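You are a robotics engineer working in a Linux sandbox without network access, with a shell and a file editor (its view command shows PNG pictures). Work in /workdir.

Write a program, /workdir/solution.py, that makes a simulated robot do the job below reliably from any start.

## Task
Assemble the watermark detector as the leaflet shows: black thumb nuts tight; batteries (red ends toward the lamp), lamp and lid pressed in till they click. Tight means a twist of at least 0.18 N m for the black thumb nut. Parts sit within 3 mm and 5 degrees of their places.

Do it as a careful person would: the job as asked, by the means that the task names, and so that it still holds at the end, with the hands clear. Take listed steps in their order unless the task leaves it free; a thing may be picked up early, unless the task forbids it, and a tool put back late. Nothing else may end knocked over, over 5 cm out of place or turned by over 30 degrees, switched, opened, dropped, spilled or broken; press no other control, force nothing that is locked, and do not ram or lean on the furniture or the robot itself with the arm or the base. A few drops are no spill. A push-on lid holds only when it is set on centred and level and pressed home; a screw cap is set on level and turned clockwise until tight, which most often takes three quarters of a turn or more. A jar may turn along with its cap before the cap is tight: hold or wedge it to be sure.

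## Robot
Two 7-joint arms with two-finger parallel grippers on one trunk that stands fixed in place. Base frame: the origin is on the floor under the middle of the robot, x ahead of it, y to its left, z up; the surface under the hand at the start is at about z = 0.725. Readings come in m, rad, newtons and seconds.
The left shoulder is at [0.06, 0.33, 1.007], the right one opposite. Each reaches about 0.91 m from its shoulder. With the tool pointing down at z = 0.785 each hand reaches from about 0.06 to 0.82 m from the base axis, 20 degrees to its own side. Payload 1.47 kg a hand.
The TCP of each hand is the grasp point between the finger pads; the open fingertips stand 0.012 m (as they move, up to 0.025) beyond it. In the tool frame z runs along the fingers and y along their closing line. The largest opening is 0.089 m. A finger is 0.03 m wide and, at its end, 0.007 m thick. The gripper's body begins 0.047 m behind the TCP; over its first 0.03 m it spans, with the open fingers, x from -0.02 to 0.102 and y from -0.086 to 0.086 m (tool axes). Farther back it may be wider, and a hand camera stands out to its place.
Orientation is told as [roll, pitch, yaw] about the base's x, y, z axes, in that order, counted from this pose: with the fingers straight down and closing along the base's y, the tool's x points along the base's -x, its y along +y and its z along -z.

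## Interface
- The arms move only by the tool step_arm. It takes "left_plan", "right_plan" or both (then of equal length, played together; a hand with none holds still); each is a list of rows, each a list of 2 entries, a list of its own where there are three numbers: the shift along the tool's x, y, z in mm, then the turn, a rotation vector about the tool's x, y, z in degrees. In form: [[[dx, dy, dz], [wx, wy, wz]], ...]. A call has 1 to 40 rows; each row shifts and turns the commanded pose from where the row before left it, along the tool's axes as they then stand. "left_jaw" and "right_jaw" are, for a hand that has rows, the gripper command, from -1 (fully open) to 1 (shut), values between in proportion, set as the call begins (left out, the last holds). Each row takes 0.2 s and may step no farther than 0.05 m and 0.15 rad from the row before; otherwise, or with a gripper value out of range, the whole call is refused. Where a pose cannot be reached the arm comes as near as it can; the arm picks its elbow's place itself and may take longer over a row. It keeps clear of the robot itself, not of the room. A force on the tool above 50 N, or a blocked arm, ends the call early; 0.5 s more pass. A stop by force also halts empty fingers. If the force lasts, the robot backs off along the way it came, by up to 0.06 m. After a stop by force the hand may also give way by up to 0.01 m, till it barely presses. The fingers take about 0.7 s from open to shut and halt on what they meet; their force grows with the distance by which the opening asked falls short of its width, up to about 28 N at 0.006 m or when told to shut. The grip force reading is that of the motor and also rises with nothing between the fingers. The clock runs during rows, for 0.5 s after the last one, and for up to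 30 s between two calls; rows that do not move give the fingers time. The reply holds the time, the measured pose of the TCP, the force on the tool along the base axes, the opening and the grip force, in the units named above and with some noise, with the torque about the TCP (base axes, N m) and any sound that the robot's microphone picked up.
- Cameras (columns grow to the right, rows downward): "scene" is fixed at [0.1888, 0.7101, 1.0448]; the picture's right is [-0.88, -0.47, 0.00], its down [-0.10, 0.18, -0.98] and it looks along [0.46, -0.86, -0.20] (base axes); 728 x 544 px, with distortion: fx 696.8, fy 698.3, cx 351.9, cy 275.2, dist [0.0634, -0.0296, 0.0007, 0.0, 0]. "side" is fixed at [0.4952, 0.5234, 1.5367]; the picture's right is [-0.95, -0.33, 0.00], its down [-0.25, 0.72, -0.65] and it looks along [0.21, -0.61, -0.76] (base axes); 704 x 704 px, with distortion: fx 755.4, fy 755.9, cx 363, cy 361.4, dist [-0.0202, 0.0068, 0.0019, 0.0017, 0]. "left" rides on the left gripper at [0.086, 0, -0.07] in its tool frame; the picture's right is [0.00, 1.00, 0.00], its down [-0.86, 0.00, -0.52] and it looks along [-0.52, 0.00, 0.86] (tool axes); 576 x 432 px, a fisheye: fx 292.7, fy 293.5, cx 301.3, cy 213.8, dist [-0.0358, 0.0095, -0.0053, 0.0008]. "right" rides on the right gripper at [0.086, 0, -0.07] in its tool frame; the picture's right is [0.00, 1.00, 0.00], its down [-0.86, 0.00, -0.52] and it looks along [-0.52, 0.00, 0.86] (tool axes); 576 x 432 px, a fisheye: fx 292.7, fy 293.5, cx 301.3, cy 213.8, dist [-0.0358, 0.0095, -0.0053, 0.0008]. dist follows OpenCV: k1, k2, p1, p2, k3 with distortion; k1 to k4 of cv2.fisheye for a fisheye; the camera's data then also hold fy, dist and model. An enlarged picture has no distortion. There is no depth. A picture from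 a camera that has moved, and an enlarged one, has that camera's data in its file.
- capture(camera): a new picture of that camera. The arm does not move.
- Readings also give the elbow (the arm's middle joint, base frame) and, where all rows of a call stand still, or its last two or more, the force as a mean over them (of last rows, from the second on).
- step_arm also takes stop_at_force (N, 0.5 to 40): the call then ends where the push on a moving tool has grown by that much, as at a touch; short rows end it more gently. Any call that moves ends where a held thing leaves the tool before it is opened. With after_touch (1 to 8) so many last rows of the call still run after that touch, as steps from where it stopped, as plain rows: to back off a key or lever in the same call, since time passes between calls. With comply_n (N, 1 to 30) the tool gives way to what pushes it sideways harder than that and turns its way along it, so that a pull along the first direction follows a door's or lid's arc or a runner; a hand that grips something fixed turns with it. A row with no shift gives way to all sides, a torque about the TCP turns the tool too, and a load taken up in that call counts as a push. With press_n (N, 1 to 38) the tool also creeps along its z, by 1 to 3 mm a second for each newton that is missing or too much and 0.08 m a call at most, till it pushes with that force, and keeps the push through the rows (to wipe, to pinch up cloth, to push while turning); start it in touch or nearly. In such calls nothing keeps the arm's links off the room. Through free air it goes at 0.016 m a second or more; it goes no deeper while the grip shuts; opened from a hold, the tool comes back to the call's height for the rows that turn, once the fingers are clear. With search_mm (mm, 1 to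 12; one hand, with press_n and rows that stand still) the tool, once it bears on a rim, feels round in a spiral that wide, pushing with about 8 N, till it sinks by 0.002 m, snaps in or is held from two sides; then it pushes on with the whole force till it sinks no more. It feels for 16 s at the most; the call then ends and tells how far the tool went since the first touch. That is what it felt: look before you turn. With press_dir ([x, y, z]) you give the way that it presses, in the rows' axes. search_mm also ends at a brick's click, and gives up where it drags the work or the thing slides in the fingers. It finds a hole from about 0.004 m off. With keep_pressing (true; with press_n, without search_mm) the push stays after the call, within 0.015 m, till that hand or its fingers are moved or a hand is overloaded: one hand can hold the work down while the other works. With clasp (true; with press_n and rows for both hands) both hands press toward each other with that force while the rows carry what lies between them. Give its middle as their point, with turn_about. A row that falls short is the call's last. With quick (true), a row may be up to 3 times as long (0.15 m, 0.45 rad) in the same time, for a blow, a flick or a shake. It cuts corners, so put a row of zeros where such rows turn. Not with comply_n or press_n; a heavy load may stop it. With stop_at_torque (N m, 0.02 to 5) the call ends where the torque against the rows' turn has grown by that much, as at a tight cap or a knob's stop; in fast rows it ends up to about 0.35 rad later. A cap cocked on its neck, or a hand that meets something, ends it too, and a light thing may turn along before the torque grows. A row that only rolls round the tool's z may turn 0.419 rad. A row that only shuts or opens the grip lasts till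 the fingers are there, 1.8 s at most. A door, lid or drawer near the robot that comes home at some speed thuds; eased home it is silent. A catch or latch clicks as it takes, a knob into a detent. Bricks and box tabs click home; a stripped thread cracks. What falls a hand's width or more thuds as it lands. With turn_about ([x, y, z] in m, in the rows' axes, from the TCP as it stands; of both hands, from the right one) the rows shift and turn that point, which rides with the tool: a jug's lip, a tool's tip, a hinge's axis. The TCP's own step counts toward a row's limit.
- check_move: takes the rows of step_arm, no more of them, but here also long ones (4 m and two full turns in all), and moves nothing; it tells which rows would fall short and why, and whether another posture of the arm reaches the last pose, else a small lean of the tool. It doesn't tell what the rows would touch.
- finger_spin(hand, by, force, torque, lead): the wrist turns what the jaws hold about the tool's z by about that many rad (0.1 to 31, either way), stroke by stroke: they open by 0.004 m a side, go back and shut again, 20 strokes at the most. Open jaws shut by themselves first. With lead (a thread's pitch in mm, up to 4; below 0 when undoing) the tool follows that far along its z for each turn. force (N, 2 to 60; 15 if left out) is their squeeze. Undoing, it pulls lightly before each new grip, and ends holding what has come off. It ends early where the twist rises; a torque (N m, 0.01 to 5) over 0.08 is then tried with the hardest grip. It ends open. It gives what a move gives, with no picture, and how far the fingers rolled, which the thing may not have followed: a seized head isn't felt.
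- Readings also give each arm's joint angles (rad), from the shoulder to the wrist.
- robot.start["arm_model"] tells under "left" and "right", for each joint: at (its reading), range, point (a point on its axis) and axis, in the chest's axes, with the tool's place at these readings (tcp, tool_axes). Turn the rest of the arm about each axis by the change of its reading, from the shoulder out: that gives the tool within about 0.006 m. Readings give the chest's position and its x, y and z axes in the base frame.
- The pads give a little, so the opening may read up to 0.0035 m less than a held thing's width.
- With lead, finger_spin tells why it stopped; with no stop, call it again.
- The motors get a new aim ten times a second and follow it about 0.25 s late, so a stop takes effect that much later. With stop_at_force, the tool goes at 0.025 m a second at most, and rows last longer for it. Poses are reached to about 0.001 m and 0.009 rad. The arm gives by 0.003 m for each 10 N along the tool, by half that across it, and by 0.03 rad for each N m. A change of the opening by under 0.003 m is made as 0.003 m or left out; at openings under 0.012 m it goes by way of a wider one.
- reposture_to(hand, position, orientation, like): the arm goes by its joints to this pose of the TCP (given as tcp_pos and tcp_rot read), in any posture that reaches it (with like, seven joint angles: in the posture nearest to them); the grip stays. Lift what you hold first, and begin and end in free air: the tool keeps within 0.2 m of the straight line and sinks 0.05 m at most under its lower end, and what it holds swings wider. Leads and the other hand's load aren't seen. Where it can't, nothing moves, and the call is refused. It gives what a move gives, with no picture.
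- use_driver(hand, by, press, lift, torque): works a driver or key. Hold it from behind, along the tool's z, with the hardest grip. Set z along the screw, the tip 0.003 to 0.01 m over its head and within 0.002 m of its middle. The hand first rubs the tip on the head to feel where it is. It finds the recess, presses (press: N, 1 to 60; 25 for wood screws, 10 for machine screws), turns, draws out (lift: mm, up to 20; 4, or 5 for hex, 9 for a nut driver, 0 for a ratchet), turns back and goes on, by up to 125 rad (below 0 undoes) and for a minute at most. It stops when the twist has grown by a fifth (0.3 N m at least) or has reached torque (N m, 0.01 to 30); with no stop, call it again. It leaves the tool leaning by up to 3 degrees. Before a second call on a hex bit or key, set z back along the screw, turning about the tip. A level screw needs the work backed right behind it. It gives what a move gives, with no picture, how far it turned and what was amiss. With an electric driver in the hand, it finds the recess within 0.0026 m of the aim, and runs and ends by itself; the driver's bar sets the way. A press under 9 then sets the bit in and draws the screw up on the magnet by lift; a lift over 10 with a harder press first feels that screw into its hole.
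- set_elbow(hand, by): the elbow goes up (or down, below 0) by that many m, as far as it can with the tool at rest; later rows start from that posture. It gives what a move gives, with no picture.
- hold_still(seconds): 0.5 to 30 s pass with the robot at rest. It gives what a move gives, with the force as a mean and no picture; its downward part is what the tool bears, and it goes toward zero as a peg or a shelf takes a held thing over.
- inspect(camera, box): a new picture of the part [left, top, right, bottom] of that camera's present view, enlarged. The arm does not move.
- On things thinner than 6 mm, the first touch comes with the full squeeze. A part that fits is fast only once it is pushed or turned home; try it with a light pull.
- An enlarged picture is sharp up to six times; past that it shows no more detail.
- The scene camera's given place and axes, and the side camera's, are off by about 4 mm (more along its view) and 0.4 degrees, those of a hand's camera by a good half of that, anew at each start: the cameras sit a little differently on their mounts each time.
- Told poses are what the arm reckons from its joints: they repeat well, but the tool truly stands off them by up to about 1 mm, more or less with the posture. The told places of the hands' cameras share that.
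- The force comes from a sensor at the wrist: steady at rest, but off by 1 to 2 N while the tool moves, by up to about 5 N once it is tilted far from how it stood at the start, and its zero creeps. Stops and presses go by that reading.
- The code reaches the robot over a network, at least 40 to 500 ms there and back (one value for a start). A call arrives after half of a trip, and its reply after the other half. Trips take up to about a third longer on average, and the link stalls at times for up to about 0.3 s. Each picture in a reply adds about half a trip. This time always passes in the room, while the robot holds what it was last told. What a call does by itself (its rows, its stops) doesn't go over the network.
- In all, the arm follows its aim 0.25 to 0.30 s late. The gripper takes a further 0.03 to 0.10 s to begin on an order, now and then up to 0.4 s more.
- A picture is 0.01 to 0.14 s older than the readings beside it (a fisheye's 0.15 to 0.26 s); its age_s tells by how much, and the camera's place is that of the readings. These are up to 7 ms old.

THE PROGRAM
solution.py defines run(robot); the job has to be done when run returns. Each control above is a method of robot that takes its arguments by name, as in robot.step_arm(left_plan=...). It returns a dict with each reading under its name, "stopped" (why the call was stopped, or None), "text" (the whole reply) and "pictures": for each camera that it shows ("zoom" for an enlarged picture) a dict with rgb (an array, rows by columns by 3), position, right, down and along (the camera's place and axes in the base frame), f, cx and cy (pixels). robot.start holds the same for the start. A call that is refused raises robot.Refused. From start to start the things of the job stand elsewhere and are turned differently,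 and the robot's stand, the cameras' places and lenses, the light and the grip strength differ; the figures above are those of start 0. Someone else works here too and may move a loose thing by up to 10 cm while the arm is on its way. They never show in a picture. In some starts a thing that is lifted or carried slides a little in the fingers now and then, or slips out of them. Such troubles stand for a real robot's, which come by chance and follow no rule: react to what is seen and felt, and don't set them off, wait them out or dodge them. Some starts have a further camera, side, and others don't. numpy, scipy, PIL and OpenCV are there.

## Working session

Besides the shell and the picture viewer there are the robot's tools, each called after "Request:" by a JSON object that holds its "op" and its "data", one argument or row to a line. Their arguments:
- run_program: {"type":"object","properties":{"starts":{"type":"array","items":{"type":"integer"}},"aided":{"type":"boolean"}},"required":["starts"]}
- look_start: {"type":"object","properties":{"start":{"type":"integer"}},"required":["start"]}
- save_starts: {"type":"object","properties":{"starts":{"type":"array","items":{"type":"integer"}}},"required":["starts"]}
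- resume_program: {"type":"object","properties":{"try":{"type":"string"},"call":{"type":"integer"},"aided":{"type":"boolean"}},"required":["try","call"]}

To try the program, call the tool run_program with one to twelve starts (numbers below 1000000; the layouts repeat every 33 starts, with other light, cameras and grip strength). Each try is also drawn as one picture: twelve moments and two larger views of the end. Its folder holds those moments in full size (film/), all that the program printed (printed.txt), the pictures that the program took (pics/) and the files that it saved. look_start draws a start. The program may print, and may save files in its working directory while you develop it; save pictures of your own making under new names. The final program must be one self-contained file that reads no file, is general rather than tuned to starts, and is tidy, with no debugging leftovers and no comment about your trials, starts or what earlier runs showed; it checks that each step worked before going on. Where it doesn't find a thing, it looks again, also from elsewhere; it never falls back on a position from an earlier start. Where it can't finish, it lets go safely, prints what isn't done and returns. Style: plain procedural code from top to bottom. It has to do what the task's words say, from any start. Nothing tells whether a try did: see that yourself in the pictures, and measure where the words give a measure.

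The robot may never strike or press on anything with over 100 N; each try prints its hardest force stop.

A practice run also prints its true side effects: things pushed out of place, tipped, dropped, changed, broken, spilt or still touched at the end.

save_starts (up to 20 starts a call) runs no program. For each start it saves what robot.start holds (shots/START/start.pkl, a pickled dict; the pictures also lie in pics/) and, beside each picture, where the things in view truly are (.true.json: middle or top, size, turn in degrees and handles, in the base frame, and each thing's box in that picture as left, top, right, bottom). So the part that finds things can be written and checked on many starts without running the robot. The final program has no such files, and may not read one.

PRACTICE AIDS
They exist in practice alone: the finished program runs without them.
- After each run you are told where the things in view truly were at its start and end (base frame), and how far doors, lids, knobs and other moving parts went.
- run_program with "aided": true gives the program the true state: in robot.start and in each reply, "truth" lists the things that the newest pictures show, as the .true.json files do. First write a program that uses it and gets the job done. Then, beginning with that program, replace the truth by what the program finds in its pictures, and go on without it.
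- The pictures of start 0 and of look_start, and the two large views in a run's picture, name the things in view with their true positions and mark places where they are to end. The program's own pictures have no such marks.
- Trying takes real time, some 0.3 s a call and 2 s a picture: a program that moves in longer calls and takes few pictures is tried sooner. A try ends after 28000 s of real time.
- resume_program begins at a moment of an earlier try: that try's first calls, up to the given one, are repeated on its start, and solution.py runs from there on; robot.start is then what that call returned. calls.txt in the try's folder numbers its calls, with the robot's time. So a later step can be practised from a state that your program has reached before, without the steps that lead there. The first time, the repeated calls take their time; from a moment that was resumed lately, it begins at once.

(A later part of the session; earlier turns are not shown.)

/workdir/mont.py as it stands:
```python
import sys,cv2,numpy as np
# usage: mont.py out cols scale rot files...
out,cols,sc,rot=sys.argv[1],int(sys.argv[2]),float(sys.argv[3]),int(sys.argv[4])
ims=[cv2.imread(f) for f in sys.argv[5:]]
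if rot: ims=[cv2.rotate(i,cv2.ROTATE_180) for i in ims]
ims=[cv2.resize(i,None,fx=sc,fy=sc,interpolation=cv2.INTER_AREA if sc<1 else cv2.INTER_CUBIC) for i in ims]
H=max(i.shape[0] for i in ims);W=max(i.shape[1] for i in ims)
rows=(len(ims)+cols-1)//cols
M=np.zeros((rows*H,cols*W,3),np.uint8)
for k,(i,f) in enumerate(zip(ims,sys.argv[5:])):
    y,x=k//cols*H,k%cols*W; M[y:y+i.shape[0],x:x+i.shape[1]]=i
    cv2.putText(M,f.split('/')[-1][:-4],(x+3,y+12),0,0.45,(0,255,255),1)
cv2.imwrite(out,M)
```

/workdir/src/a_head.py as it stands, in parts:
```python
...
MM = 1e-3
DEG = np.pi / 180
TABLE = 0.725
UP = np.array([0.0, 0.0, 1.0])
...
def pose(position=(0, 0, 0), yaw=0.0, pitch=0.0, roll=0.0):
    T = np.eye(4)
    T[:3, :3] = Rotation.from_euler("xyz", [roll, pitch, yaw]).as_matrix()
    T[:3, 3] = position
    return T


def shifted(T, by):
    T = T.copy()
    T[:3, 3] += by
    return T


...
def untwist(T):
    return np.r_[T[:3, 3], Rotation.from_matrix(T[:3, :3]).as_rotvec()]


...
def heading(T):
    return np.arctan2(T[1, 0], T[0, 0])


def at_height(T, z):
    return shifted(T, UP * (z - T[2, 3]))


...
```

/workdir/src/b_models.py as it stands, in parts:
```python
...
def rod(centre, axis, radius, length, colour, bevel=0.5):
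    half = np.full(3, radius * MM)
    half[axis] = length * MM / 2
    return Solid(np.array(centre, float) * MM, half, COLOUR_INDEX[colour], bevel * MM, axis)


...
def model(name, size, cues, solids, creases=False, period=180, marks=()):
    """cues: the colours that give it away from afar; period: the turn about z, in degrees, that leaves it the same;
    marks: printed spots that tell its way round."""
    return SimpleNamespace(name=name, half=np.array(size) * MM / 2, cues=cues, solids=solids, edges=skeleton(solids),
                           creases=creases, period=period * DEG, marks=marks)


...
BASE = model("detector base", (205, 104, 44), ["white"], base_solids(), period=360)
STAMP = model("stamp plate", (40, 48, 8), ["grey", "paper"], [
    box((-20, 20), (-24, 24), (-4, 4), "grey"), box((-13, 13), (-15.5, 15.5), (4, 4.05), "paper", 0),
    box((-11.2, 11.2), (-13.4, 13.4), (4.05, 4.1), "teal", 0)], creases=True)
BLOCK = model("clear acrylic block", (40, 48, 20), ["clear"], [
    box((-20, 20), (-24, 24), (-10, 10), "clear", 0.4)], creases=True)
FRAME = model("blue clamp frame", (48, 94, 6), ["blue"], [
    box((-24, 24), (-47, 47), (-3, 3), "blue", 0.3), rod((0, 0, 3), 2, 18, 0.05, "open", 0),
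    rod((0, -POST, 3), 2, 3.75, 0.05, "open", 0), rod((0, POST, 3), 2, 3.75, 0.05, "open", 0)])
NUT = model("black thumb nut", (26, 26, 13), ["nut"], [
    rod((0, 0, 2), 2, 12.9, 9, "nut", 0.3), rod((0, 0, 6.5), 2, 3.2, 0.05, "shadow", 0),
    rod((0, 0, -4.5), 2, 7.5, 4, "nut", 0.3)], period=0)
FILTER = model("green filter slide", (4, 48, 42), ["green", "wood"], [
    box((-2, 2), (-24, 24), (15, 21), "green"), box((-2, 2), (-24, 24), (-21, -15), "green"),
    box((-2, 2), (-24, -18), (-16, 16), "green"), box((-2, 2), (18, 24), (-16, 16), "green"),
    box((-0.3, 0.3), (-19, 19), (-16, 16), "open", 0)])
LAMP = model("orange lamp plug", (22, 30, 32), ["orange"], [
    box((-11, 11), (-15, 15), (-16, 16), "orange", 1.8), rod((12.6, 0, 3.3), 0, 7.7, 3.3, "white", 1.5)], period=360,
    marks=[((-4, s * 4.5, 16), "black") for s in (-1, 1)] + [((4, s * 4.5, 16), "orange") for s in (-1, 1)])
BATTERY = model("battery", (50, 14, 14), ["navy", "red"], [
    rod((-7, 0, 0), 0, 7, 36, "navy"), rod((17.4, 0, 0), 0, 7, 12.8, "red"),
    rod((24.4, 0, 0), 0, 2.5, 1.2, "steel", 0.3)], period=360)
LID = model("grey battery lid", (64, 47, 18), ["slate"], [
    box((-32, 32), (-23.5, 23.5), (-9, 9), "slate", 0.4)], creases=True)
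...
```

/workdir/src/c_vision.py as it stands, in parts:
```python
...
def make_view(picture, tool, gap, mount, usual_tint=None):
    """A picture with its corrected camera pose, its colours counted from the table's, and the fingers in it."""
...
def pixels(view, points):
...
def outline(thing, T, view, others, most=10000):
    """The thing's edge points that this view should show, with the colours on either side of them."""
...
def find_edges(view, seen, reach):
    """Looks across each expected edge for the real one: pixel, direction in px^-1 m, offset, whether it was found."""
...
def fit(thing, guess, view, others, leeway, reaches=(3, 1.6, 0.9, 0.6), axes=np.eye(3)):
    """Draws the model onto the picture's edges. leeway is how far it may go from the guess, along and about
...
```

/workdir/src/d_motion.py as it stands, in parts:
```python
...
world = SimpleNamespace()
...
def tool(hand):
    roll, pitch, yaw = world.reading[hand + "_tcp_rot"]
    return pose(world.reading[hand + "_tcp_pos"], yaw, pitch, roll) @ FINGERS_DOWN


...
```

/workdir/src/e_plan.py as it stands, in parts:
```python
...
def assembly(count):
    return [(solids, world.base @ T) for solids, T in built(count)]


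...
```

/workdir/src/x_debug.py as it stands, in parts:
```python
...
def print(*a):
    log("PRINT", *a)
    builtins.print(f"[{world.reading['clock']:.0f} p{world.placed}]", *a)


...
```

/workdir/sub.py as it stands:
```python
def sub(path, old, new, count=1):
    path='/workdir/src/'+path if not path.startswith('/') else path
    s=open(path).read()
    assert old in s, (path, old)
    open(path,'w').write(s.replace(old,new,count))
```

```bash
cd /workdir && for s in 24 0 3; do echo == $s; grep -v "play\|recognise\|wide\|calibrated\|CHECK\|FOUND" runs/022_start$s/log.txt | grep "lowered\|PRINT\|STEP\|seat_h\|screwed" | cut -c1-200 | sed -E 's/tcp.*j7//' | head -48; done
```

```text
== 24
[39 #27] STEP 0 stamp plate
[104 #55]   lowered True (0.021,)  1.71 [ 0.57 -0.23  0.5   0.09  0.    0.26]
[109 #59]   seat_height 0.5413 v026_seat stamp plate [0.92 0.92] at [518.05 101.43 750.83] 20 base 0.82
[109 #59] STEP 1 clear acrylic block
[135 #73]   lowered False (0.013000000000000001,)  1.51 [ 0.17  0.24 -0.6   0.53 -0.13 -0.1 ]
[142 #77]   seat_height -0.6141 v031_seat clear acrylic block [1.   0.43] at [518.11 101.1  763.98] 19 base 0.83
[142 #77] STEP 2 blue clamp frame
[204 #103]   lowered True (0.021,)  -2.17 [-0.28 -0.45  4.85 -0.07  0.01 -0.2 ]
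[216 #112]   lowered True (0.021,)  -2.17 [ 0.4  -0.41  4.53  0.11  0.06 -0.28]
[228 #120]   lowered True (0.021,)  -2.17 [ 0.52 -0.81  4.95 -0.05  0.05 -0.28]
[236 #125]   lowered True (0.021,)  -2.19 [-0.34 -0.36  4.68  0.06  0.03  0.21]
[246 #131]   lowered True (0.021,)  -2.19 [ 0.21  0.14  4.11 -0.2  -0.08  0.17]
[260 #141]   lowered True (0.021,)  -2.19 [-0.12 -0.28  0.41  0.29  0.19  0.07]
[265 #145]   seat_height 0.4636 v041_seat blue clamp frame [0.91 0.91] at [519.42  99.72 778.02] 19 base 0.8
[265 #145] STEP 3 black thumb nut
[301 #165]   lowered True (0.009000000000000001,)  2.25 [-0.43 -0.18  7.16  0.09  0.15 -0.06]
[306 #169]   seat_height 6.5454 v046_seat black thumb nut [0.73 0.74 0.74 0.77] at [531.51  65.43 794.6 ] 19 base 0.87
[411 #225]   screwed (3, np.float64(0.006545417491914285), 5, False) (31.41592653589793, 0.03)
[412 #227]   seat_height 1.4747 v047_seat black thumb nut [0.56 0.6  0.6  0.19] at [532.58  65.4  788.94] 20 base 0.74
[412 #227] STEP 4 black thumb nut
[441 #237] PRINT Trying again: the right hand did not get where it was sent
[450 #240]   lowered True (0.035, 4, 0.003)  0.34 [ -87.8  -164.23  -56.54    0.19    0.01 -109.62]
[453 #242] STEP 4 black thumb nut
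[497 #263]   lowered True (0.009000000000000001,)  -2.09 [-0.47 -0.4  11.4   0.01  0.43 -0.29]
[507 #272]   lowered True (0.009000000000000001,)  -2.11 [ 0.11 -0.18 11.34  0.01 -0.08  0.32]
[515 #278]   lowered True (0.009000000000000001,)  -2.10 [ 1.44 -0.95 11.37  0.07 -0.06 -0.22]
[527 #288]   lowered True (0.009000000000000001,)  -2.11 [ 0.05  0.53 10.72  0.01 -0.1   0.27]
[538 #298]   lowered True (0.009000000000000001,)  -2.11 [ 1.16  0.07 11.35 -0.14 -0.02  0.25]
[549 #307]   lowered True (0.009000000000000001,)  -2.12 [-0.01 -0.61 11.55  0.17 -0.01 -0.28]
[562 #317]   lowered True (0.009000000000000001,)  -2.12 [-0.32  1.33  7.05 -0.08 -0.11 -0.05]
[567 #321]   seat_height 5.7487 v059_seat black thumb nut [0.52 0.5  0.5  0.53] at [507.56 134.11 792.48] 19 base 0.62
[654 #369]   screwed (4, np.float64(0.0057486922421730036), np.float64(4.748692242173004), False) (np.float64(29.8369133243391), 0.02)
[656 #371]   seat_height 1.6629 v060_seat black thumb nut [0.61 0.61 0.61 0.62] at [508.08 135.99 789.28] 19 base 0.78
[789 #445]   screwed (4, 0.001, 4, True) (np.float64(17.452000000000005), 0.01)
[789 #445] PRINT Trying again: the nut does not get tight
[792 #447] STEP 4 black thumb nut
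[795 #449]   seat_height FAILED v062_seat
[795 #449] PRINT Trying again: the base is not where it was
[798 #451] STEP 4 black thumb nut
[821 #464]   seat_height 0.203 v071_seat black thumb nut [0.58 0.58 0.58 0.16] at [539.74 137.39 787.63] -33 base 0.8
[969 #545]   screwed (4, 0.001, 4, True) (np.float64(18.741), 0.0)
[969 #545] PRINT Trying again: the nut does not get tight
[969 #545] PRINT Not done: black thumb nut, green filter slide, orange lamp plug, battery, battery, grey battery lid
== 0
[88 #55] STEP 0 stamp plate
[117 #73]   lowered True (0.021,)  0.44 [ 0.33 -0.77  0.77 -0.09 -0.03 -0.13]
[122 #77]   seat_height 0.0257 v036_seat stamp plate [0.96 0.95] at [613.12  50.76 750.71] 106 base 0.82
[122 #77] STEP 1 clear acrylic block
[153 #99]   lowered False (0.013000000000000001,)  0.45 [ 0.08 -0.03 -0.65 -0.06  0.06 -0.01]
[158 #103]   seat_height -0.214 v041_seat clear acrylic block [0.98 0.72] at [613.4   50.76 765.11] 106 base 0.76
[158 #103] STEP 2 blue clamp frame
[190 #125]   lowered False (0.021,)  0.43 [ 0.17 -1.06  0.01  0.18  0.04  0.01]
[195 #129]   seat_height -0.0278 v046_seat blue clamp frame [0.92 0.92] at [613.74  50.69 777.66] 106 base 0.72
[195 #129] STEP 3 black thumb nut
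[245 #157]   lowered True (0.009000000000000001,)  1.49 [ 0.32  0.48  6.89 -0.01  0.05  0.03]
[250 #161]   seat_height 6.6353 v051_seat black thumb nut [0.6  0.6  0.6  0.61] at [648.03  61.04 794.32] 106 base 0.91
[342 #213]   screwed (3, np.float64(0.006635252669665914), 5, False) (31.41592653589793, 0.0)
[349 #217]   seat_height 1.6607 v052_seat black thumb nut [0.45 0.47 0.45 0.21] at [647.88  61.11 788.2 ] 106 base 0.82
[349 #217] STEP 4 black thumb nut
[384 #238]   lowered True (0.009000000000000001,)  -2.05 [ 0.28  0.57 13.08  0.23 -0.02  0.06]
[394 #248]   lowered True (0.009000000000000001,)  -2.05 [-0.46  0.17 13.39 -0.    0.2   0.17]
[404 #258]   lowered True (0.009000000000000001,)  -2.05 [-0.53 -0.36 12.93  0.07  0.08  0.18]
[415 #268]   lowered True (0.009000000000000001,)  -2.05 [ 0.62  0.89  9.13 -0.1  -0.1   0.29]
[425 #278]   lowered True (0.009000000000000001,)  -2.04 [ 0.6   0.2  13.33  0.06  0.54 -0.22]
[435 #288]   lowered True (0.009000000000000001,)  -2.03 [-0.42  0.51 13.06  0.08 -0.32  0.09]
[445 #298]   lowered True (0.009000000000000001,)  -2.02 [ 1.38  1.1  13.22  0.02 -0.35  0.06]
[450 #302]   lowered True (0.009000000000000001,)  -2.02 [-0.55 -1.05 13.08 -0.01  0.02  0.08]
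[455 #307]   lowered True (0.009000000000000001,)  -2.02 [-0.25 -1.48 13.06  0.27 -0.14  0.05]
[463 #314]   lowered True (0.009000000000000001,)  -2.02 [ 0.36  2.16  9.08  0.16 -0.08  0.1 ]
[473 #324]   lowered True (0.009000000000000001,)  -2.03 [ 1.06 -1.09 13.29  0.06 -0.37  0.16]
[484 #334]   lowered True (0.009000000000000001,)  -2.02 [-0.53  2.13 12.59  0.18  0.21 -0.14]
[494 #344]   lowered True (0.009000000000000001,)  -2.02 [ 1.68  0.89 13.66  0.    0.29  0.39]
[500 #350]   lowered True (0.009000000000000001,)  -2.02 [-2.62 -0.47 13.28  0.03  0.07 -0.12]
[502 #351] PRINT Trying again: the black thumb nut does not go into its seat
[512 #354]   lowered True (0.035, 4, 0.003)  0.10 [ -86.72   93.86  -52.83   -0.05   -0.14 -134.54]
[516 #356] STEP 4 black thumb nut
[538 #371]   lowered True (0.009000000000000001,)  -0.55 [-0.05  0.18  5.64 -0.18  0.41  0.08]
[543 #375]   seat_height 6.6297 v074_seat black thumb nut [0.5  0.5  0.49 0.51] at [582.33  42.11 793.35] 105 base 0.97
[634 #430]   screwed (4, np.float64(0.006629731751113921), 5, False) (31.41592653589793, 0.02)
[635 #432]   seat_height 0.9602 v075_seat black thumb nut [0.46 0.46 0.46 0.22] at [583.19  42.64 787.91] 105 base 0.93
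[804 #539]   screwed (4, 0.001, 4, True) (np.float64(25.132741228718345), -0.01)
[804 #539] PRINT Trying again: the nut does not get tight
[807 #541] STEP 4 black thumb nut
[809 #543]   seat_height FAILED v077_seat
[809 #543] PRINT Trying again: the base is not where it was
[812 #545] STEP 4 black thumb nut
[823 #550]   seat_height 0.1946 v080_seat black thumb nut [0.48 0.47 0.18 0.19] at [622.19  21.54 787.13] 30 base 0.98
[988 #651]   screwed (4, 0.001, 4, True) (np.float64(25.11133333333334), -0.01)
[988 #651] PRINT Trying again: the nut does not get tight
[988 #651] PRINT Not done: black thumb nut, green filter slide, orange lamp plug, battery, battery, grey battery lid
== 3
[40 #33] STEP 0 stamp plate
[101 #61]   lowered True (0.021,)  1.51 [ 0.21  0.24  1.18 -0.31  0.37  0.13]
[106 #65]   seat_height 0.8126 v032_seat stamp plate [0.87 0.87] at [524.01  35.79 751.53] -151 base 0.85
[106 #65] STEP 1 clear acrylic block
[136 #81]   lowered True (0.013000000000000001,)  1.26 [ 0.02 -0.93 -0.53  0.07  0.06  0.06]
[142 #85]   seat_height -0.1731 v037_seat clear acrylic block [0.98 0.65] at [524.38  35.17 765.22] -151 base 0.77
[142 #85] STEP 2 blue clamp frame
[180 #105]   lowered True (0.021,)  -1.34 [-0.35 -0.66  0.17  0.2  -0.04 -0.32]
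[185 #109]   seat_height -0.0418 v042_seat blue clamp frame [0.93 0.93] at [525.07  35.7  778.32] -151 base 0.79
[185 #109] STEP 3 black thumb nut
[230 #132]   lowered True (0.009000000000000001,)  -2.29 [-0.45 -0.47 12.49 -0.03 -0.09  0.45]
[241 #142]   lowered True (0.009000000000000001,)  -2.28 [-0.49 -0.04 12.48 -0.1  -0.27 -0.06]
[253 #152]   lowered True (0.009000000000000001,)  -2.27 [-1.91  0.74 12.42 -0.05  0.2  -0.07]
[264 #162]   lowered True (0.009000000000000001,)  -2.27 [ 1.24 -1.02  8.23  0.01  0.12 -0.06]
[269 #166]   lowered True (0.009000000000000001,)  -2.27 [-0.62 -0.4  12.15 -0.13 -0.28 -0.03]
[280 #175]   lowered True (0.009000000000000001,)  -2.26 [ 0.45  0.36 12.21  0.23  0.01 -0.15]
[291 #185]   lowered True (0.009000000000000001,)  -2.26 [ 0.54 -1.53 12.08  0.08 -0.18 -0.14]
[303 #195]   lowered True (0.009000000000000001,)  -2.26 [-0.    0.32 12.56 -0.08  0.07 -0.  ]
[314 #205]   lowered True (0.009000000000000001,)  -2.26 [-2.19  0.47 12.42 -0.02 -0.02 -0.02]
[326 #215]   lowered True (0.009000000000000001,)  -2.26 [ 1.83 -0.99  7.74  0.38 -0.01  0.49]
[332 #219]   seat_height 5.8833 v056_seat black thumb nut [0.48 0.49 0.49 0.49] at [507.66  67.15 793.29] -151 base 0.82
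[449 #275]   screwed (3, np.float64(0.005883296180270947), np.float64(4.883296180270947), False) (30.649, 0.02)
[461 #279]   seat_height 1.6714 v057_seat black thumb nut [0.6  0.61 0.61 0.27] at [508.77  67.19 789.44] -151 base 0.89
[461 #279] STEP 4 black thumb nut
[492 #297]   lowered True (0.009000000000000001,)  1.48 [-0.32  0.12 11.44  0.02  0.03  0.02]
[503 #307]   lowered True (0.009000000000000001,)  1.48 [-0.59 -0.2  11.68  0.12 -0.09  0.02]
[511 #314]   lowered True (0.009000000000000001,)  1.48 [-1.05  1.07 11.51  0.2  -0.15  0.02]
[524 #324]   lowered True (0.009000000000000001,)  1.47 [ 1.79 -0.16  6.98  0.16  0.26 -0.22]
[529 #328]   seat_height 5.5214 v065_seat black thumb nut [0.48 0.48 0.48 0.49] at [544.81   2.21 793.17] -151 base 0.84
[617 #373]   screwed (4, np.float64(0.005521416843057625), np.float64(4.521416843057625), False) (np.float64(28.40889987593398), 0.01)
[620 #375]   seat_height 0.7724 v066_seat black thumb nut [0.51 0.49 0.49 0.1 ] at [544.52   2.37 788.22] -151 base 0.74
[795 #474]   screwed (4, 0.001, 4, True) (np.float64(25.132741228718345), 0.06)
[795 #474] PRINT Trying again: the nut does not get tight
[798 #476] STEP 4 black thumb nut
[801 #478]   seat_height FAILED v068_seat
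[801 #478] PRINT Trying again: the base is not where it was
[804 #480] STEP 4 black thumb nut
[822 #489]   seat_height 0.5094 v074_seat black thumb nut [0.63 0.61 0.64 0.24] at [550.7    0.84 788.06] 78 base 0.95
[1020 #600]   screwed (4, 0.001, 4, True) (np.float64(25.132741228718345), -0.02)
[1020 #600] PRINT Trying again: the nut does not get tight
[1023 #602] STEP 4 black thumb nut
[1026 #604]   seat_height FAILED v076_seat
[1026 #604] PRINT Trying again: the base is not where it was
[1026 #604] PRINT Not done: black thumb nut, green filter slide, orange lamp plug, battery, battery, grey battery lid
```

```bash
cd /workdir && grep -h "heard" runs/022*/log.txt | grep -o "heard[^']*" | sort | uniq -c; grep "measure\|sight" runs/022_start0/log.txt | grep nut | cut -c1-220 | head -12; cd runs/022_start0; python3 ../../mont.py /tmp/m.png 3 0.9 0 v047*.jpg v050_*.jpg v051_*.jpg v053_*.jpg v056_*.jpg v057_*.jpg
```

```text
[224 #140]   sight  v047_sight black thumb nut [0.49 0.82 0.49] at [506.08  19.64 734.6 ] -0 base None
[234 #147]   measure  v048_measure black thumb nut [0.39 0.51 0.51 0.09 0.51 0.11] at [647.04  60.14 830.17] 15 base 0.85 held [ 2.21  0.55 -2.31  0.07 -0.51 -0.  ] base [628.47 -10.37 725.27 105.47]
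[236 #149]   measure  v049_measure black thumb nut [0.46 0.46 0.46 0.11 0.46 0.1 ] at [647.36  60.19 809.17] 15 base 0.83 held [ 1.96  0.44 -2.41  0.11 -0.76 -0.  ] base [628.7  -10.16 725.6  105.51]
[238 #151]   measure  v050_measure black thumb nut [0.44 0.44 0.44 0.2  0.44 0.16] at [647.77  60.6  801.9 ] 15 base 0.79 held [ 2.03  0.33 -2.42  0.16 -0.68 -0.  ] base [628.62 -10.29 725.6  105.46]
[358 #220]   sight  v053_sight black thumb nut [0.43 0.78 0.43] at [ 538.36 -145.76  734.37] 0 base None
[372 #227]   measure  v054_measure black thumb nut [0.29 0.44 0.44 0.07 0.44 0.14] at [575.31  41.29 829.07] 136 base 0.65 held [ 1.37  0.24 -1.42  0.06 -0.62 -0.  ] base [631.24  -8.47 725.16 105.95]
[374 #229]   measure  v055_measure black thumb nut [0.45 0.44 0.44 0.04 0.45 0.04] at [578.7   41.47 808.64] 136 base 0.71 held [ 1.58  0.15 -1.45  0.14 -0.6   0.  ] base [631.76  -8.28 723.57 106.14]
[376 #231]   measure  v056_measure black thumb nut [0.44 0.44 0.45 0.05 0.44 0.05] at [578.78  41.46 800.29] 136 base 0.71 held [ 1.27  0.04 -1.43  0.22 -0.36  0.  ] base [632.03  -8.36 723.71 106.13]
[386 #241]   measure  v057_measure black thumb nut [0.47 0.47 0.47 0.06 0.47 0.05] at [578.36  41.98 799.73] 136 base 0.75 held [ 1.75  0.32 -1.42  0.29 -0.27  0.  ] base [631.95  -8.22 723.79 106.14]
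[396 #251]   measure  v058_measure black thumb nut [0.44 0.44 0.44 0.07 0.44 0.05] at [579.02  40.83 799.58] 136 base 0.73 held [ 1.7  -0.05 -1.43  0.34 -0.2   0.  ] base [631.92  -8.35 723.75 106.13]
[407 #261]   measure  v059_measure black thumb nut [0.46 0.45 0.45 0.06 0.45 0.14] at [579.99  40.84 799.34] 136 base 0.73 held [ 1.41  0.28 -1.49  0.39 -0.2   0.  ] base [631.94  -8.28 723.6  106.13]
[417 #271]   measure  v060_measure black thumb nut [0.46 0.46 0.46 0.09 0.47 0.04] at [578.72  40.58 798.54] 136 base 0.76 held [ 1.73  0.01 -1.43  0.39  0.19  0.  ] base [634.54  -9.61 723.64 105.84]
```

View /tmp/m.png

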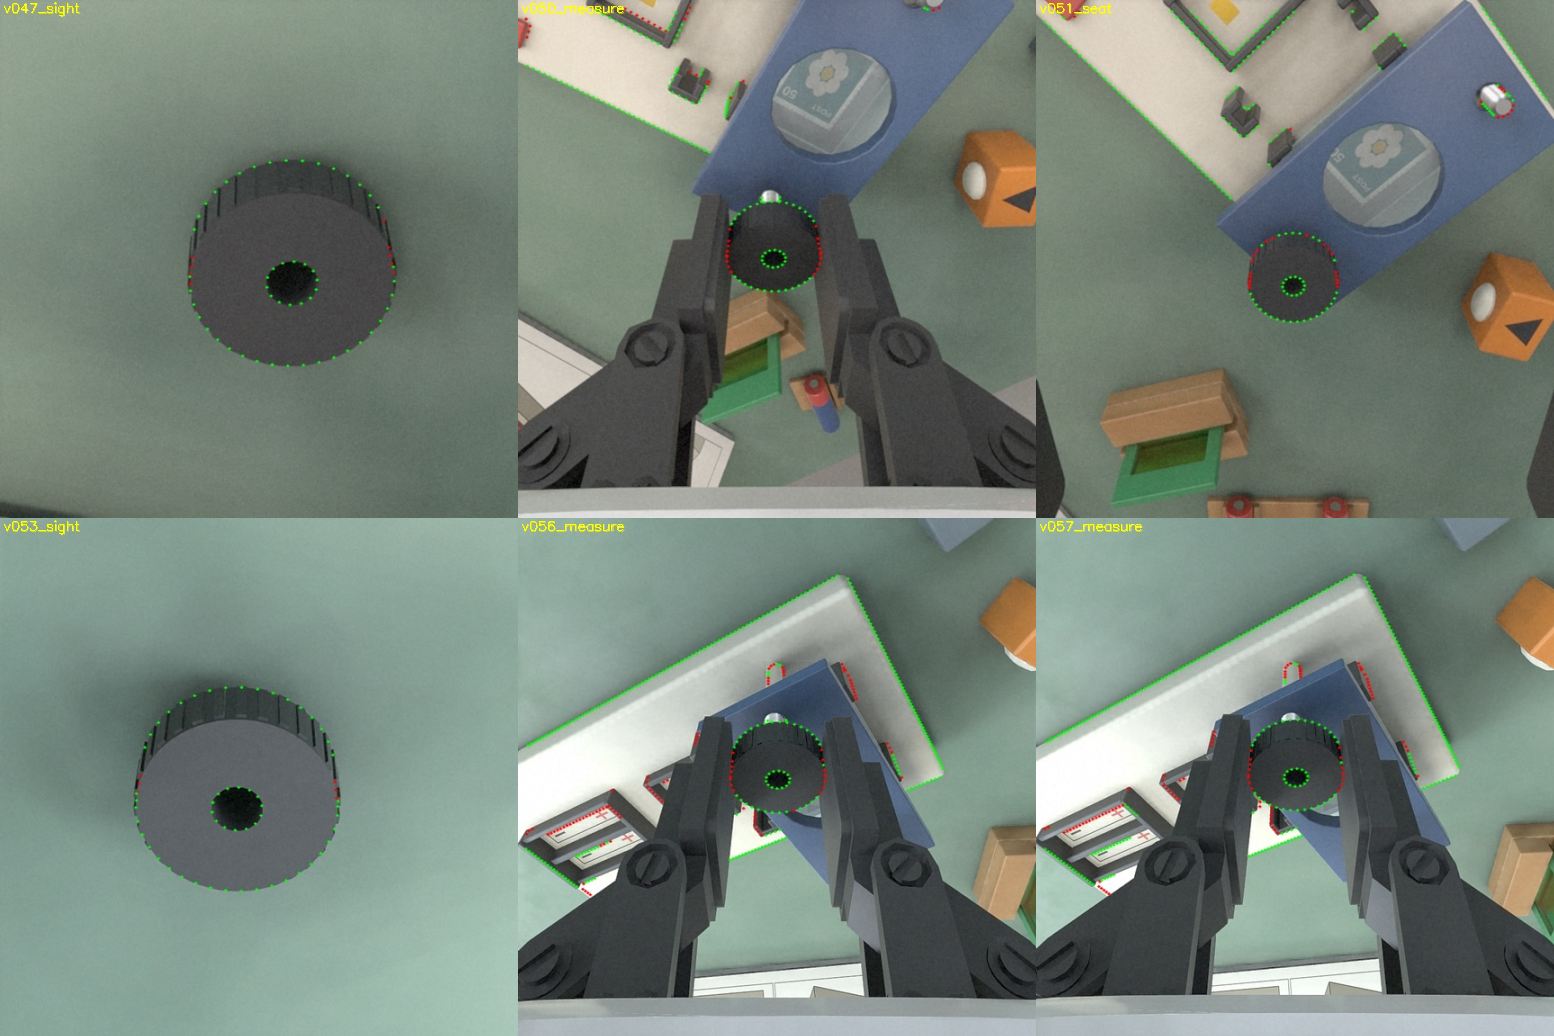

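```bash
cd /workdir && cat > dv.py <<'EOF'
import glob,pickle,json,time,sys
exec(''.join(open(f).read() for f in sorted(glob.glob('/workdir/src/[a-g]_*.py'))))
np.set_printoptions(precision=2, suppress=True, linewidth=250)
ALL={t.name:t for t in (BASE,STAMP,BLOCK,FRAME,NUT,FILTER,LAMP,BATTERY,LID)}
def load(f):
    d=pickle.load(open(f,'rb')); pic=dict(d['pic']); pic['rgb']=cv2.imdecode(pic['rgb'],1)
    v=make_view(pic,d['tool'],d['gap'],d['mount'],d['tint']); d['items']=[(ALL[n],T) for n,T in d['items']]
    return v,SimpleNamespace(**d)
def six(T): return untwist(T)*np.repeat([1000,57.3],3)
def draw(view,items,others=[],gamma=0.7):
    im=(255*(view.rgb[...,::-1]/255)**gamma).astype(np.uint8).copy()
    for th,T in items:
        seen=outline(th,T,view,[o for o in others if o[0] is not th.solids]+[view.hand])
        if seen.count<3: continue
        _,_,off,found,px=find_edges(view,seen,0.6*MM)
        for a,o,f in zip(pixels(view,seen.place),off,found): cv2.circle(im,(int(a[0]*16),int(a[1]*16)),16,(0,255,0) if f and abs(o)<max(.35*MM,.8*px) else (0,0,255),-1,cv2.LINE_AA,4)
    return im
def montage(ims,cols,out='/tmp/m.png',sc=1):
    H=max(i.shape[0] for i in ims);W=max(i.shape[1] for i in ims)
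    M=np.zeros(((len(ims)+cols-1)//cols*H,cols*W,3),np.uint8)
    for k,i in enumerate(ims): M[k//cols*H:k//cols*H+i.shape[0],k%cols*W:k%cols*W+i.shape[1]]=i
    cv2.imwrite(out,cv2.resize(M,None,fx=sc,fy=sc,interpolation=cv2.INTER_AREA))
EOF
cat > t6.py <<'EOF'
exec(open('/workdir/dv.py').read())
V=[load(f) for f in sorted(glob.glob('runs/022*/v*_sight.pkl'))]
V=[(v,d) for v,d in V if d.items and d.items[0][0] is NUT]
def nut(R,low,hole,top=6.5):
    return model("n",(26,26,13),["nut"],[rod((0,0,(top+low)/2),2,R,top-low,"nut",0.3),rod((0,0,top),2,hole,0.05,"shadow",0),rod((0,0,-4.5),2,7.5,4,"nut",0.3)],period=0)
for R in (12.9,13.1,13.2,13.3):
  for low in (-2,-2.5,-3):
    m=nut(R,low,3.3); sh=[];zs=[]
    for v,d in V:
        T=d.items[0][1]; eye=v.camera[:3,3]; p=T[:3,3]; p=eye+(p-eye)*(TABLE+.0065-eye[2])/(p[2]-eye[2]); G=pose(p)
        T1,s=fit(m,G,v,[],(5,5,0.02,.01,.01,1)); T2,s2=fit(m,T1,v,[],(5,5,10,.01,.01,1)); sh.append(s); zs.append((T2[2,3]-TABLE)*1000-6.5)
    print(R,low,round(np.mean(sh),2),np.array(zs))
EOF
python3 t6.py
```

```text
12.9 -2 0.56 [4.6  4.38 3.92 4.28 5.57 4.39 4.61 4.56 4.04 4.23]
12.9 -2.5 0.51 [3.77 3.47 3.02 3.45 4.78 3.58 3.7  3.75 3.17 3.34]
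12.9 -3 0.64 [2.93 2.62 2.07 2.58 3.86 2.68 2.78 2.87 2.28 2.36]
13.1 -2 0.64 [2.76 2.55 2.14 2.34 3.75 2.52 2.77 2.7  2.25 2.44]
13.1 -2.5 0.81 [1.95 1.69 1.18 1.49 2.94 1.7  1.93 1.89 1.34 1.47]
13.1 -3 0.85 [1.13 0.78 0.3  0.7  1.99 0.82 0.97 1.05 0.39 0.49]
13.2 -2 0.84 [1.87 1.65 1.26 1.41 2.85 1.59 1.87 1.78 1.34 1.53]
13.2 -2.5 0.89 [1.06 0.78 0.28 0.55 2.05 0.76 1.04 0.98 0.42 0.56]
13.2 -3 0.88 [ 0.22 -0.11 -0.59 -0.24  1.12 -0.1   0.1   0.14 -0.52 -0.41]
13.3 -2 0.94 [0.97 0.73 0.36 0.48 1.95 0.66 0.98 0.87 0.42 0.62]
13.3 -2.5 0.94 [ 0.17 -0.12 -0.6  -0.37  1.16 -0.17  0.16  0.08 -0.48 -0.34]
13.3 -3 0.94 [-0.66 -0.99 -1.47 -1.18  0.25 -1.01 -0.76 -0.76 -1.41 -1.3 ]
```

```bash
cd /workdir && python3 - <<'EOF'
from sub import sub
sub('b_models.py','rod((0, 0, 2), 2, 12.9, 9, "nut", 0.3), rod((0, 0, 6.5), 2, 3.2, 0.05, "shadow", 0),','rod((0, 0, 2), 2, 13.3, 9, "nut", 0.3), rod((0, 0, 6.5), 2, 3.3, 0.05, "shadow", 0),')
EOF
cat > t7.py <<'EOF'
exec(open('/workdir/dv.py').read())
ims=[]
for f in sys.argv[1:]:
    v,d=load(f); world.base=d.base; th,T=d.items[0]
    others=assembly(d.placed)[1:]+[(th.solids,T)]
    out=f[-16:]
    for lz in (1,0.1):
      for reaches in ((3,1.6,0.9,0.6),(5,3,1.6,0.9,0.6,0.6)):
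        B,s=fit(BASE,at_height(d.base,TABLE),v,others,(3,3,lz,.03,.03,2),reaches)
        out+=f' | {B[:3,3]*1000} {heading(B)/DEG:.1f} {s:.2f}'
    print(out); ims.append(draw(v,[(BASE,B)],others))
montage(ims,3,sc=0.9)
EOF
python3 t7.py runs/022_start0/v05[04567]_measure.pkl runs/022_start0/v052*.pkl
```

```text
v050_measure.pkl | [628.61 -10.29 725.61] 105.5 0.79 | [628.62 -10.29 725.6 ] 105.5 0.79 | [628.94 -10.19 725.01] 105.5 0.82 | [628.94 -10.19 725.01] 105.5 0.83
v054_measure.pkl | [631.25  -8.48 725.16] 105.9 0.65 | [631.25  -8.47 725.16] 106.0 0.64 | [631.3   -8.5  725.06] 105.9 0.65 | [631.3   -8.49 725.06] 106.0 0.65
v055_measure.pkl | [631.76  -8.28 723.56] 106.1 0.72 | [631.77  -8.27 723.54] 106.1 0.72 | [630.85  -8.67 725.03] 105.8 0.57 | [630.85  -8.68 725.02] 105.8 0.56
v056_measure.pkl | [632.03  -8.36 723.73] 106.1 0.71 | [632.02  -8.36 723.74] 106.1 0.71 | [631.6   -8.49 725.09] 106.1 0.61 | [631.6   -8.49 725.09] 106.1 0.61
v057_measure.pkl | [631.94  -8.23 723.81] 106.1 0.74 | [631.95  -8.22 723.79] 106.1 0.74 | [631.53  -8.35 725.06] 106.2 0.58 | [631.53  -8.36 725.08] 106.2 0.59
t0/v052_seat.pkl | [629.43  -9.3  724.04] 106.0 0.82 | [629.43  -9.3  724.04] 106.0 0.82 | [629.73  -9.39 725.  ] 106.1 0.73 | [629.73  -9.4  725.  ] 106.1 0.73
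```

View /tmp/m.png

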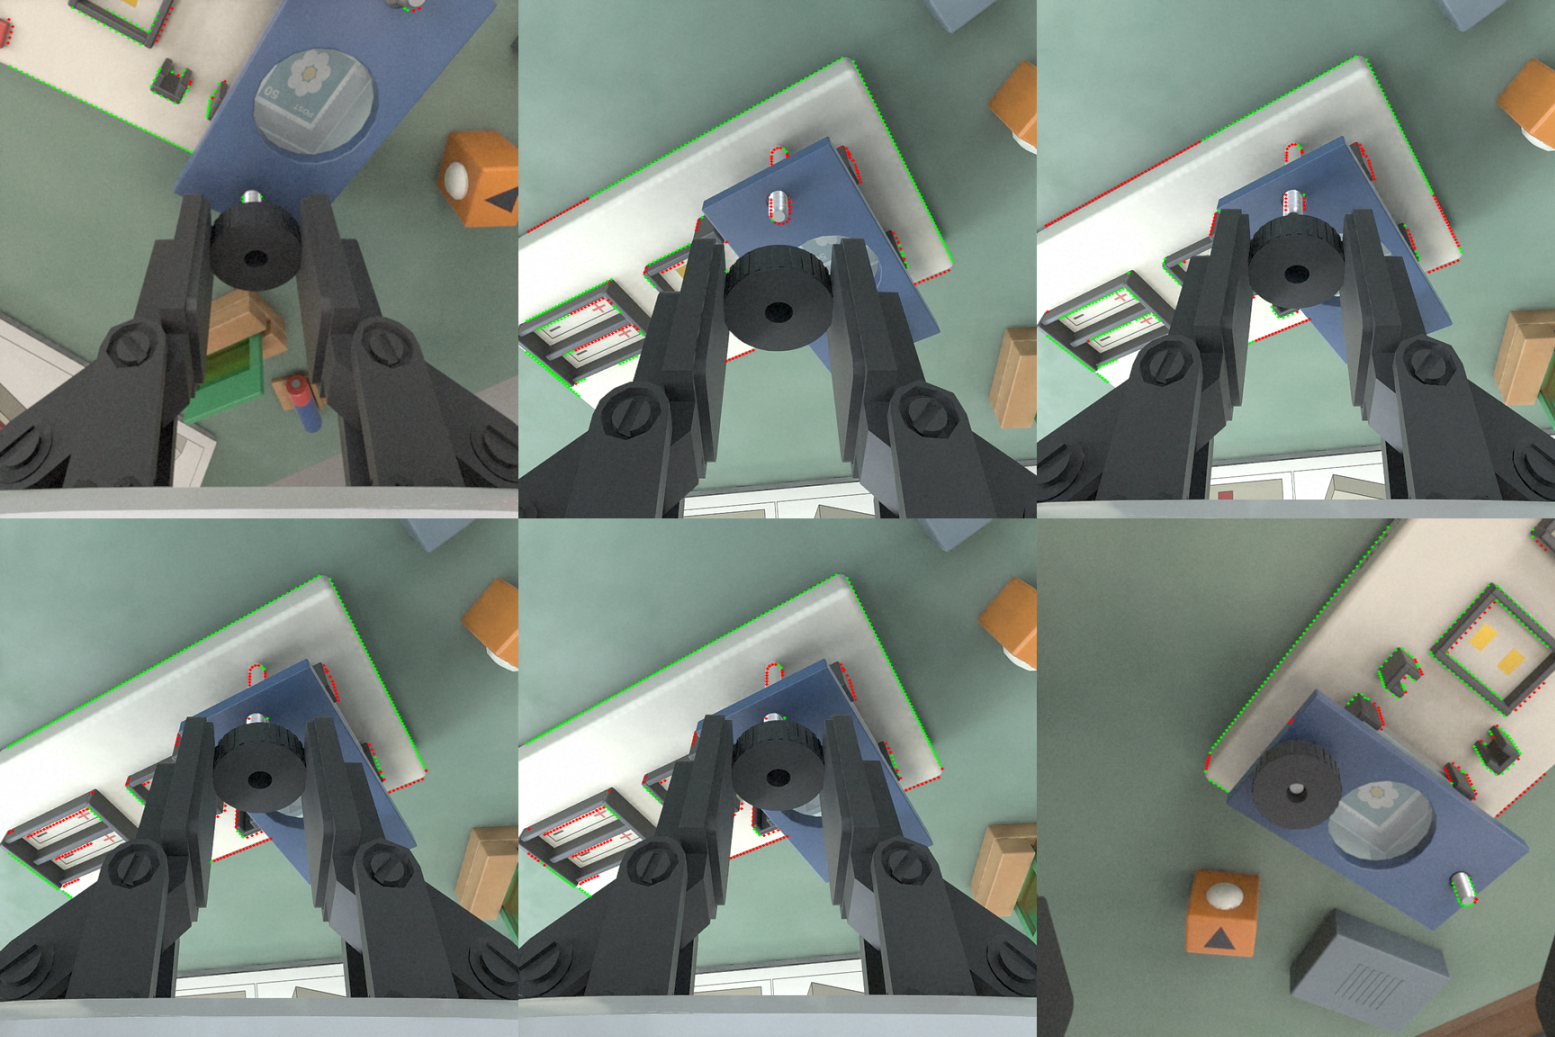

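```bash
cd /workdir && grep "calibrated\|way\|STEP" runs/022_start0/log.txt | cut -c1-130 | uniq | head -30; cat > t8.py <<'EOF'
exec(open('/workdir/dv.py').read())
for f in sys.argv[1:]:
    v,d=load(f); world.base=d.base
    if d.base is None or not d.items: continue
    th,T=d.items[0]
    others=assembly(d.placed)[1:]+[(th.solids,T)]*('measure' in f)
    B,s=fit(BASE,at_height(d.base,TABLE),v,others,(10,10,10,3,3,3),(3,1.6,0.9,0.6,0.6,0.5))
    z=v.tool[:3,2]
    print(f[-16:],six(shifted(B,-UP*TABLE))[:3],six(pose(yaw=-heading(B))@B)[3:],f'{heading(B)/DEG:.1f} {s:.2f}', 'tool',v.tool[:3,3]*1000,round(heading(v.tool)/DEG),'f',round(v.lens['f']))
EOF
python3 t8.py $(ls runs/022_start0/v0[3-7]*_{measure,seat}.pkl | sort | awk 'NR<22 || NR%3==0')
```

```text
[39 #36]   way ('right', np.float64(0.5), 'w', 40, 'grip', array([-69.5 ,   0.  ,  47.69, 180.01,  -0.  ,   0.  ]), 'part', None, 
[64 #44]   calibrated  right ['right'] [-0.77  0.89  0.45 -0.19  0.06 -0.01]
[88 #55]   way None
[88 #55] STEP 0 stamp plate
[88 #55]   way ('right', np.float64(0.38), 'w', 40, 'grip', array([   0.  ,    0.  ,   21.39,  127.29, -127.29,   -0.  ]), 'part',
[88 #55]   calibrated  right ['right'] [-0.77  0.89  0.45 -0.19  0.06 -0.01]
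[122 #77] STEP 1 clear acrylic block
[122 #77]   way ('right', np.float64(0.3), 'w', 40, 'grip', array([   0.  ,   -0.  ,   20.89,  127.29, -127.29,   -0.  ]), 'part',
[122 #77]   calibrated  right ['right'] [-0.77  0.89  0.45 -0.19  0.06 -0.01]
[158 #103] STEP 2 blue clamp frame
[158 #103]   way ('right', np.float64(0.08), 'w', 48, 'grip', array([   0.  ,    0.  ,   12.92,  127.29, -127.29,    0.  ]), 'part
[158 #103]   calibrated  right ['right'] [-0.77  0.89  0.45 -0.19  0.06 -0.01]
[195 #129] STEP 3 black thumb nut
[195 #129]   way ('left', np.float64(0.22), 'w', 26, 'grip', array([   0.  ,    0.  ,   21.35,   46.59, -173.88,   -0.  ]), 'part'
[220 #138]   calibrated  left ['right', 'left'] [-2.16  1.16  2.11 -0.29  0.11  0.09]
[250 #161]   calibrated  left ['right', 'left'] [-2.16  1.16  2.11 -0.29  0.11  0.09]
[349 #217] STEP 4 black thumb nut
[349 #217]   way ('right', np.float64(0.27), 'w', 26, 'grip', array([  0.  ,   0.  ,  21.35, 173.88,  46.59,   0.  ]), 'part', arr
[349 #217]   calibrated  right ['right', 'left'] [-0.77  0.89  0.45 -0.19  0.06 -0.01]
[516 #356] STEP 4 black thumb nut
[516 #356]   way ('right', np.float64(0.05), 'w', 26, 'grip', array([  -0.  ,   -0.  ,   21.36, -180.  ,    0.  ,   -0.02]), 'part
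[516 #356]   calibrated  right ['right', 'left'] [-0.77  0.89  0.45 -0.19  0.06 -0.01]
[543 #375]   calibrated  right ['right', 'left'] [-0.77  0.89  0.45 -0.19  0.06 -0.01]
[635 #432]   calibrated  right ['right', 'left'] [-0.77  0.89  0.45 -0.19  0.06 -0.01]
[807 #541] STEP 4 black thumb nut
[812 #545] STEP 4 black thumb nut
[823 #550]   calibrated  right ['right', 'left'] [-0.77  0.89  0.45 -0.19  0.06 -0.01]
v033_measure.pkl [629.77  -9.92   0.31] [ 0.75  0.19 -0.  ] 105.8 0.88 tool [611.   49.7 818.8] 16 f 569
v034_measure.pkl [629.64  -9.81   0.21] [ 0.85  0.01 -0.  ] 105.7 0.86 tool [611.4  49.4 798.8] 16 f 520
v035_measure.pkl [629.56  -9.87   0.01] [ 1.01 -0.08  0.  ] 105.7 0.84 tool [613.2  50.3 791.5] 16 f 496
t0/v036_seat.pkl [630.06  -9.86  -0.17] [-0.4  -0.05 -0.  ] 105.7 0.78 tool [625.9  53.2 841.7] 12 f 683
v038_measure.pkl [629.66  -9.87  -0.04] [ 0.8   0.14 -0.  ] 105.8 0.89 tool [613.7  49.4 823.5] 16 f 542
v039_measure.pkl [629.68  -9.63   0.06] [ 0.85  0.02 -0.  ] 105.7 0.86 tool [613.1  49.5 803.9] 16 f 495
v040_measure.pkl [629.73  -9.86   0.26] [ 0.86  0.01 -0.  ] 105.7 0.84 tool [613.3  49.7 797.3] 16 f 478
t0/v041_seat.pkl [630.18  -9.6    0.58] [-0.39 -0.04 -0.  ] 105.5 0.82 tool [625.4  52.  856.5] 11 f 682
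v043_measure.pkl [630.31  -9.55  -0.48] [-0.12  0.04  0.  ] 105.9 0.85 tool [614.   50.  836.8] 15 f 519
v044_measure.pkl [630.41  -9.75  -0.18] [-0.3   0.11  0.  ] 105.9 0.94 tool [613.4  50.2 815.9] 15 f 472
v045_measure.pkl [630.29  -9.58  -0.16] [-0.26 -0.19 -0.  ] 105.8 0.98 tool [613.3  50.1 809.3] 16 f 449
t0/v046_seat.pkl [629.57  -9.65  -1.18] [-0.22 -0.76 -0.  ] 105.6 0.83 tool [625.5  52.8 869.6] 12 f 691
v048_measure.pkl [628.4  -10.71   0.6 ] [-0.   0.6  0. ] 105.2 0.84 tool [648.9  61.2 849.2] -135 f 538
v049_measure.pkl [628.31 -10.28   1.4 ] [ 0.28  0.1  -0.  ] 105.4 0.84 tool [649.1  61.3 827.8] -135 f 474
v050_measure.pkl [628.24 -10.49   1.39] [ 0.24  0.23 -0.  ] 105.3 0.82 tool [649.3  61.6 821. ] -135 f 457
t0/v051_seat.pkl [629.76  -8.75  -0.49] [-0.06 -0.59 -0.  ] 106.1 0.94 tool [642.8  49.  880.4] -117 f 674
t0/v052_seat.pkl [629.16  -9.08  -1.63] [ 0.44 -0.45  0.  ] 106.0 0.80 tool [657.7  53.6 879.4] -36 f 674
v054_measure.pkl [631.94  -8.22   0.6 ] [-2.06 -0.4  -0.01] 106.3 0.73 tool [576.4  40.8 849. ] 166 f 558
v055_measure.pkl [631.14  -8.49  -0.34] [ 0.94 -0.71  0.01] 106.4 0.71 tool [580.2  40.9 828.5] 166 f 493
v056_measure.pkl [631.4   -8.57  -0.28] [ 0.97 -0.68  0.01] 106.4 0.73 tool [580.   41.1 820.3] 166 f 476
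v057_measure.pkl [631.25  -8.46  -0.1 ] [ 0.98 -0.63  0.01] 106.4 0.72 tool [579.9  41.2 819.7] 166 f 475
v060_measure.pkl [633.84  -9.84  -0.27] [ 0.96 -0.66  0.01] 106.1 0.74 tool [580.4  40.1 818.6] 166 f 470
v063_measure.pkl [634.95  -8.33  -0.19] [ 0.94 -0.67  0.01] 104.9 0.72 tool [585.5  42.  819.3] 165 f 472
v066_measure.pkl [634.86  -8.71  -0.5 ] [ 0.9  -0.66  0.01] 105.1 0.71 tool [585.8  42.8 819.3] 164 f 471
v069_measure.pkl [634.96  -8.71  -0.36] [ 0.9  -0.68  0.01] 105.0 0.72 tool [584.4  42.4 819.3] 165 f 471
v073_measure.pkl [634.39  -9.37  -0.37] [ 0.14  0.21 -0.  ] 104.9 0.93 tool [582.3  41.9 820.8] 75 f 481
```

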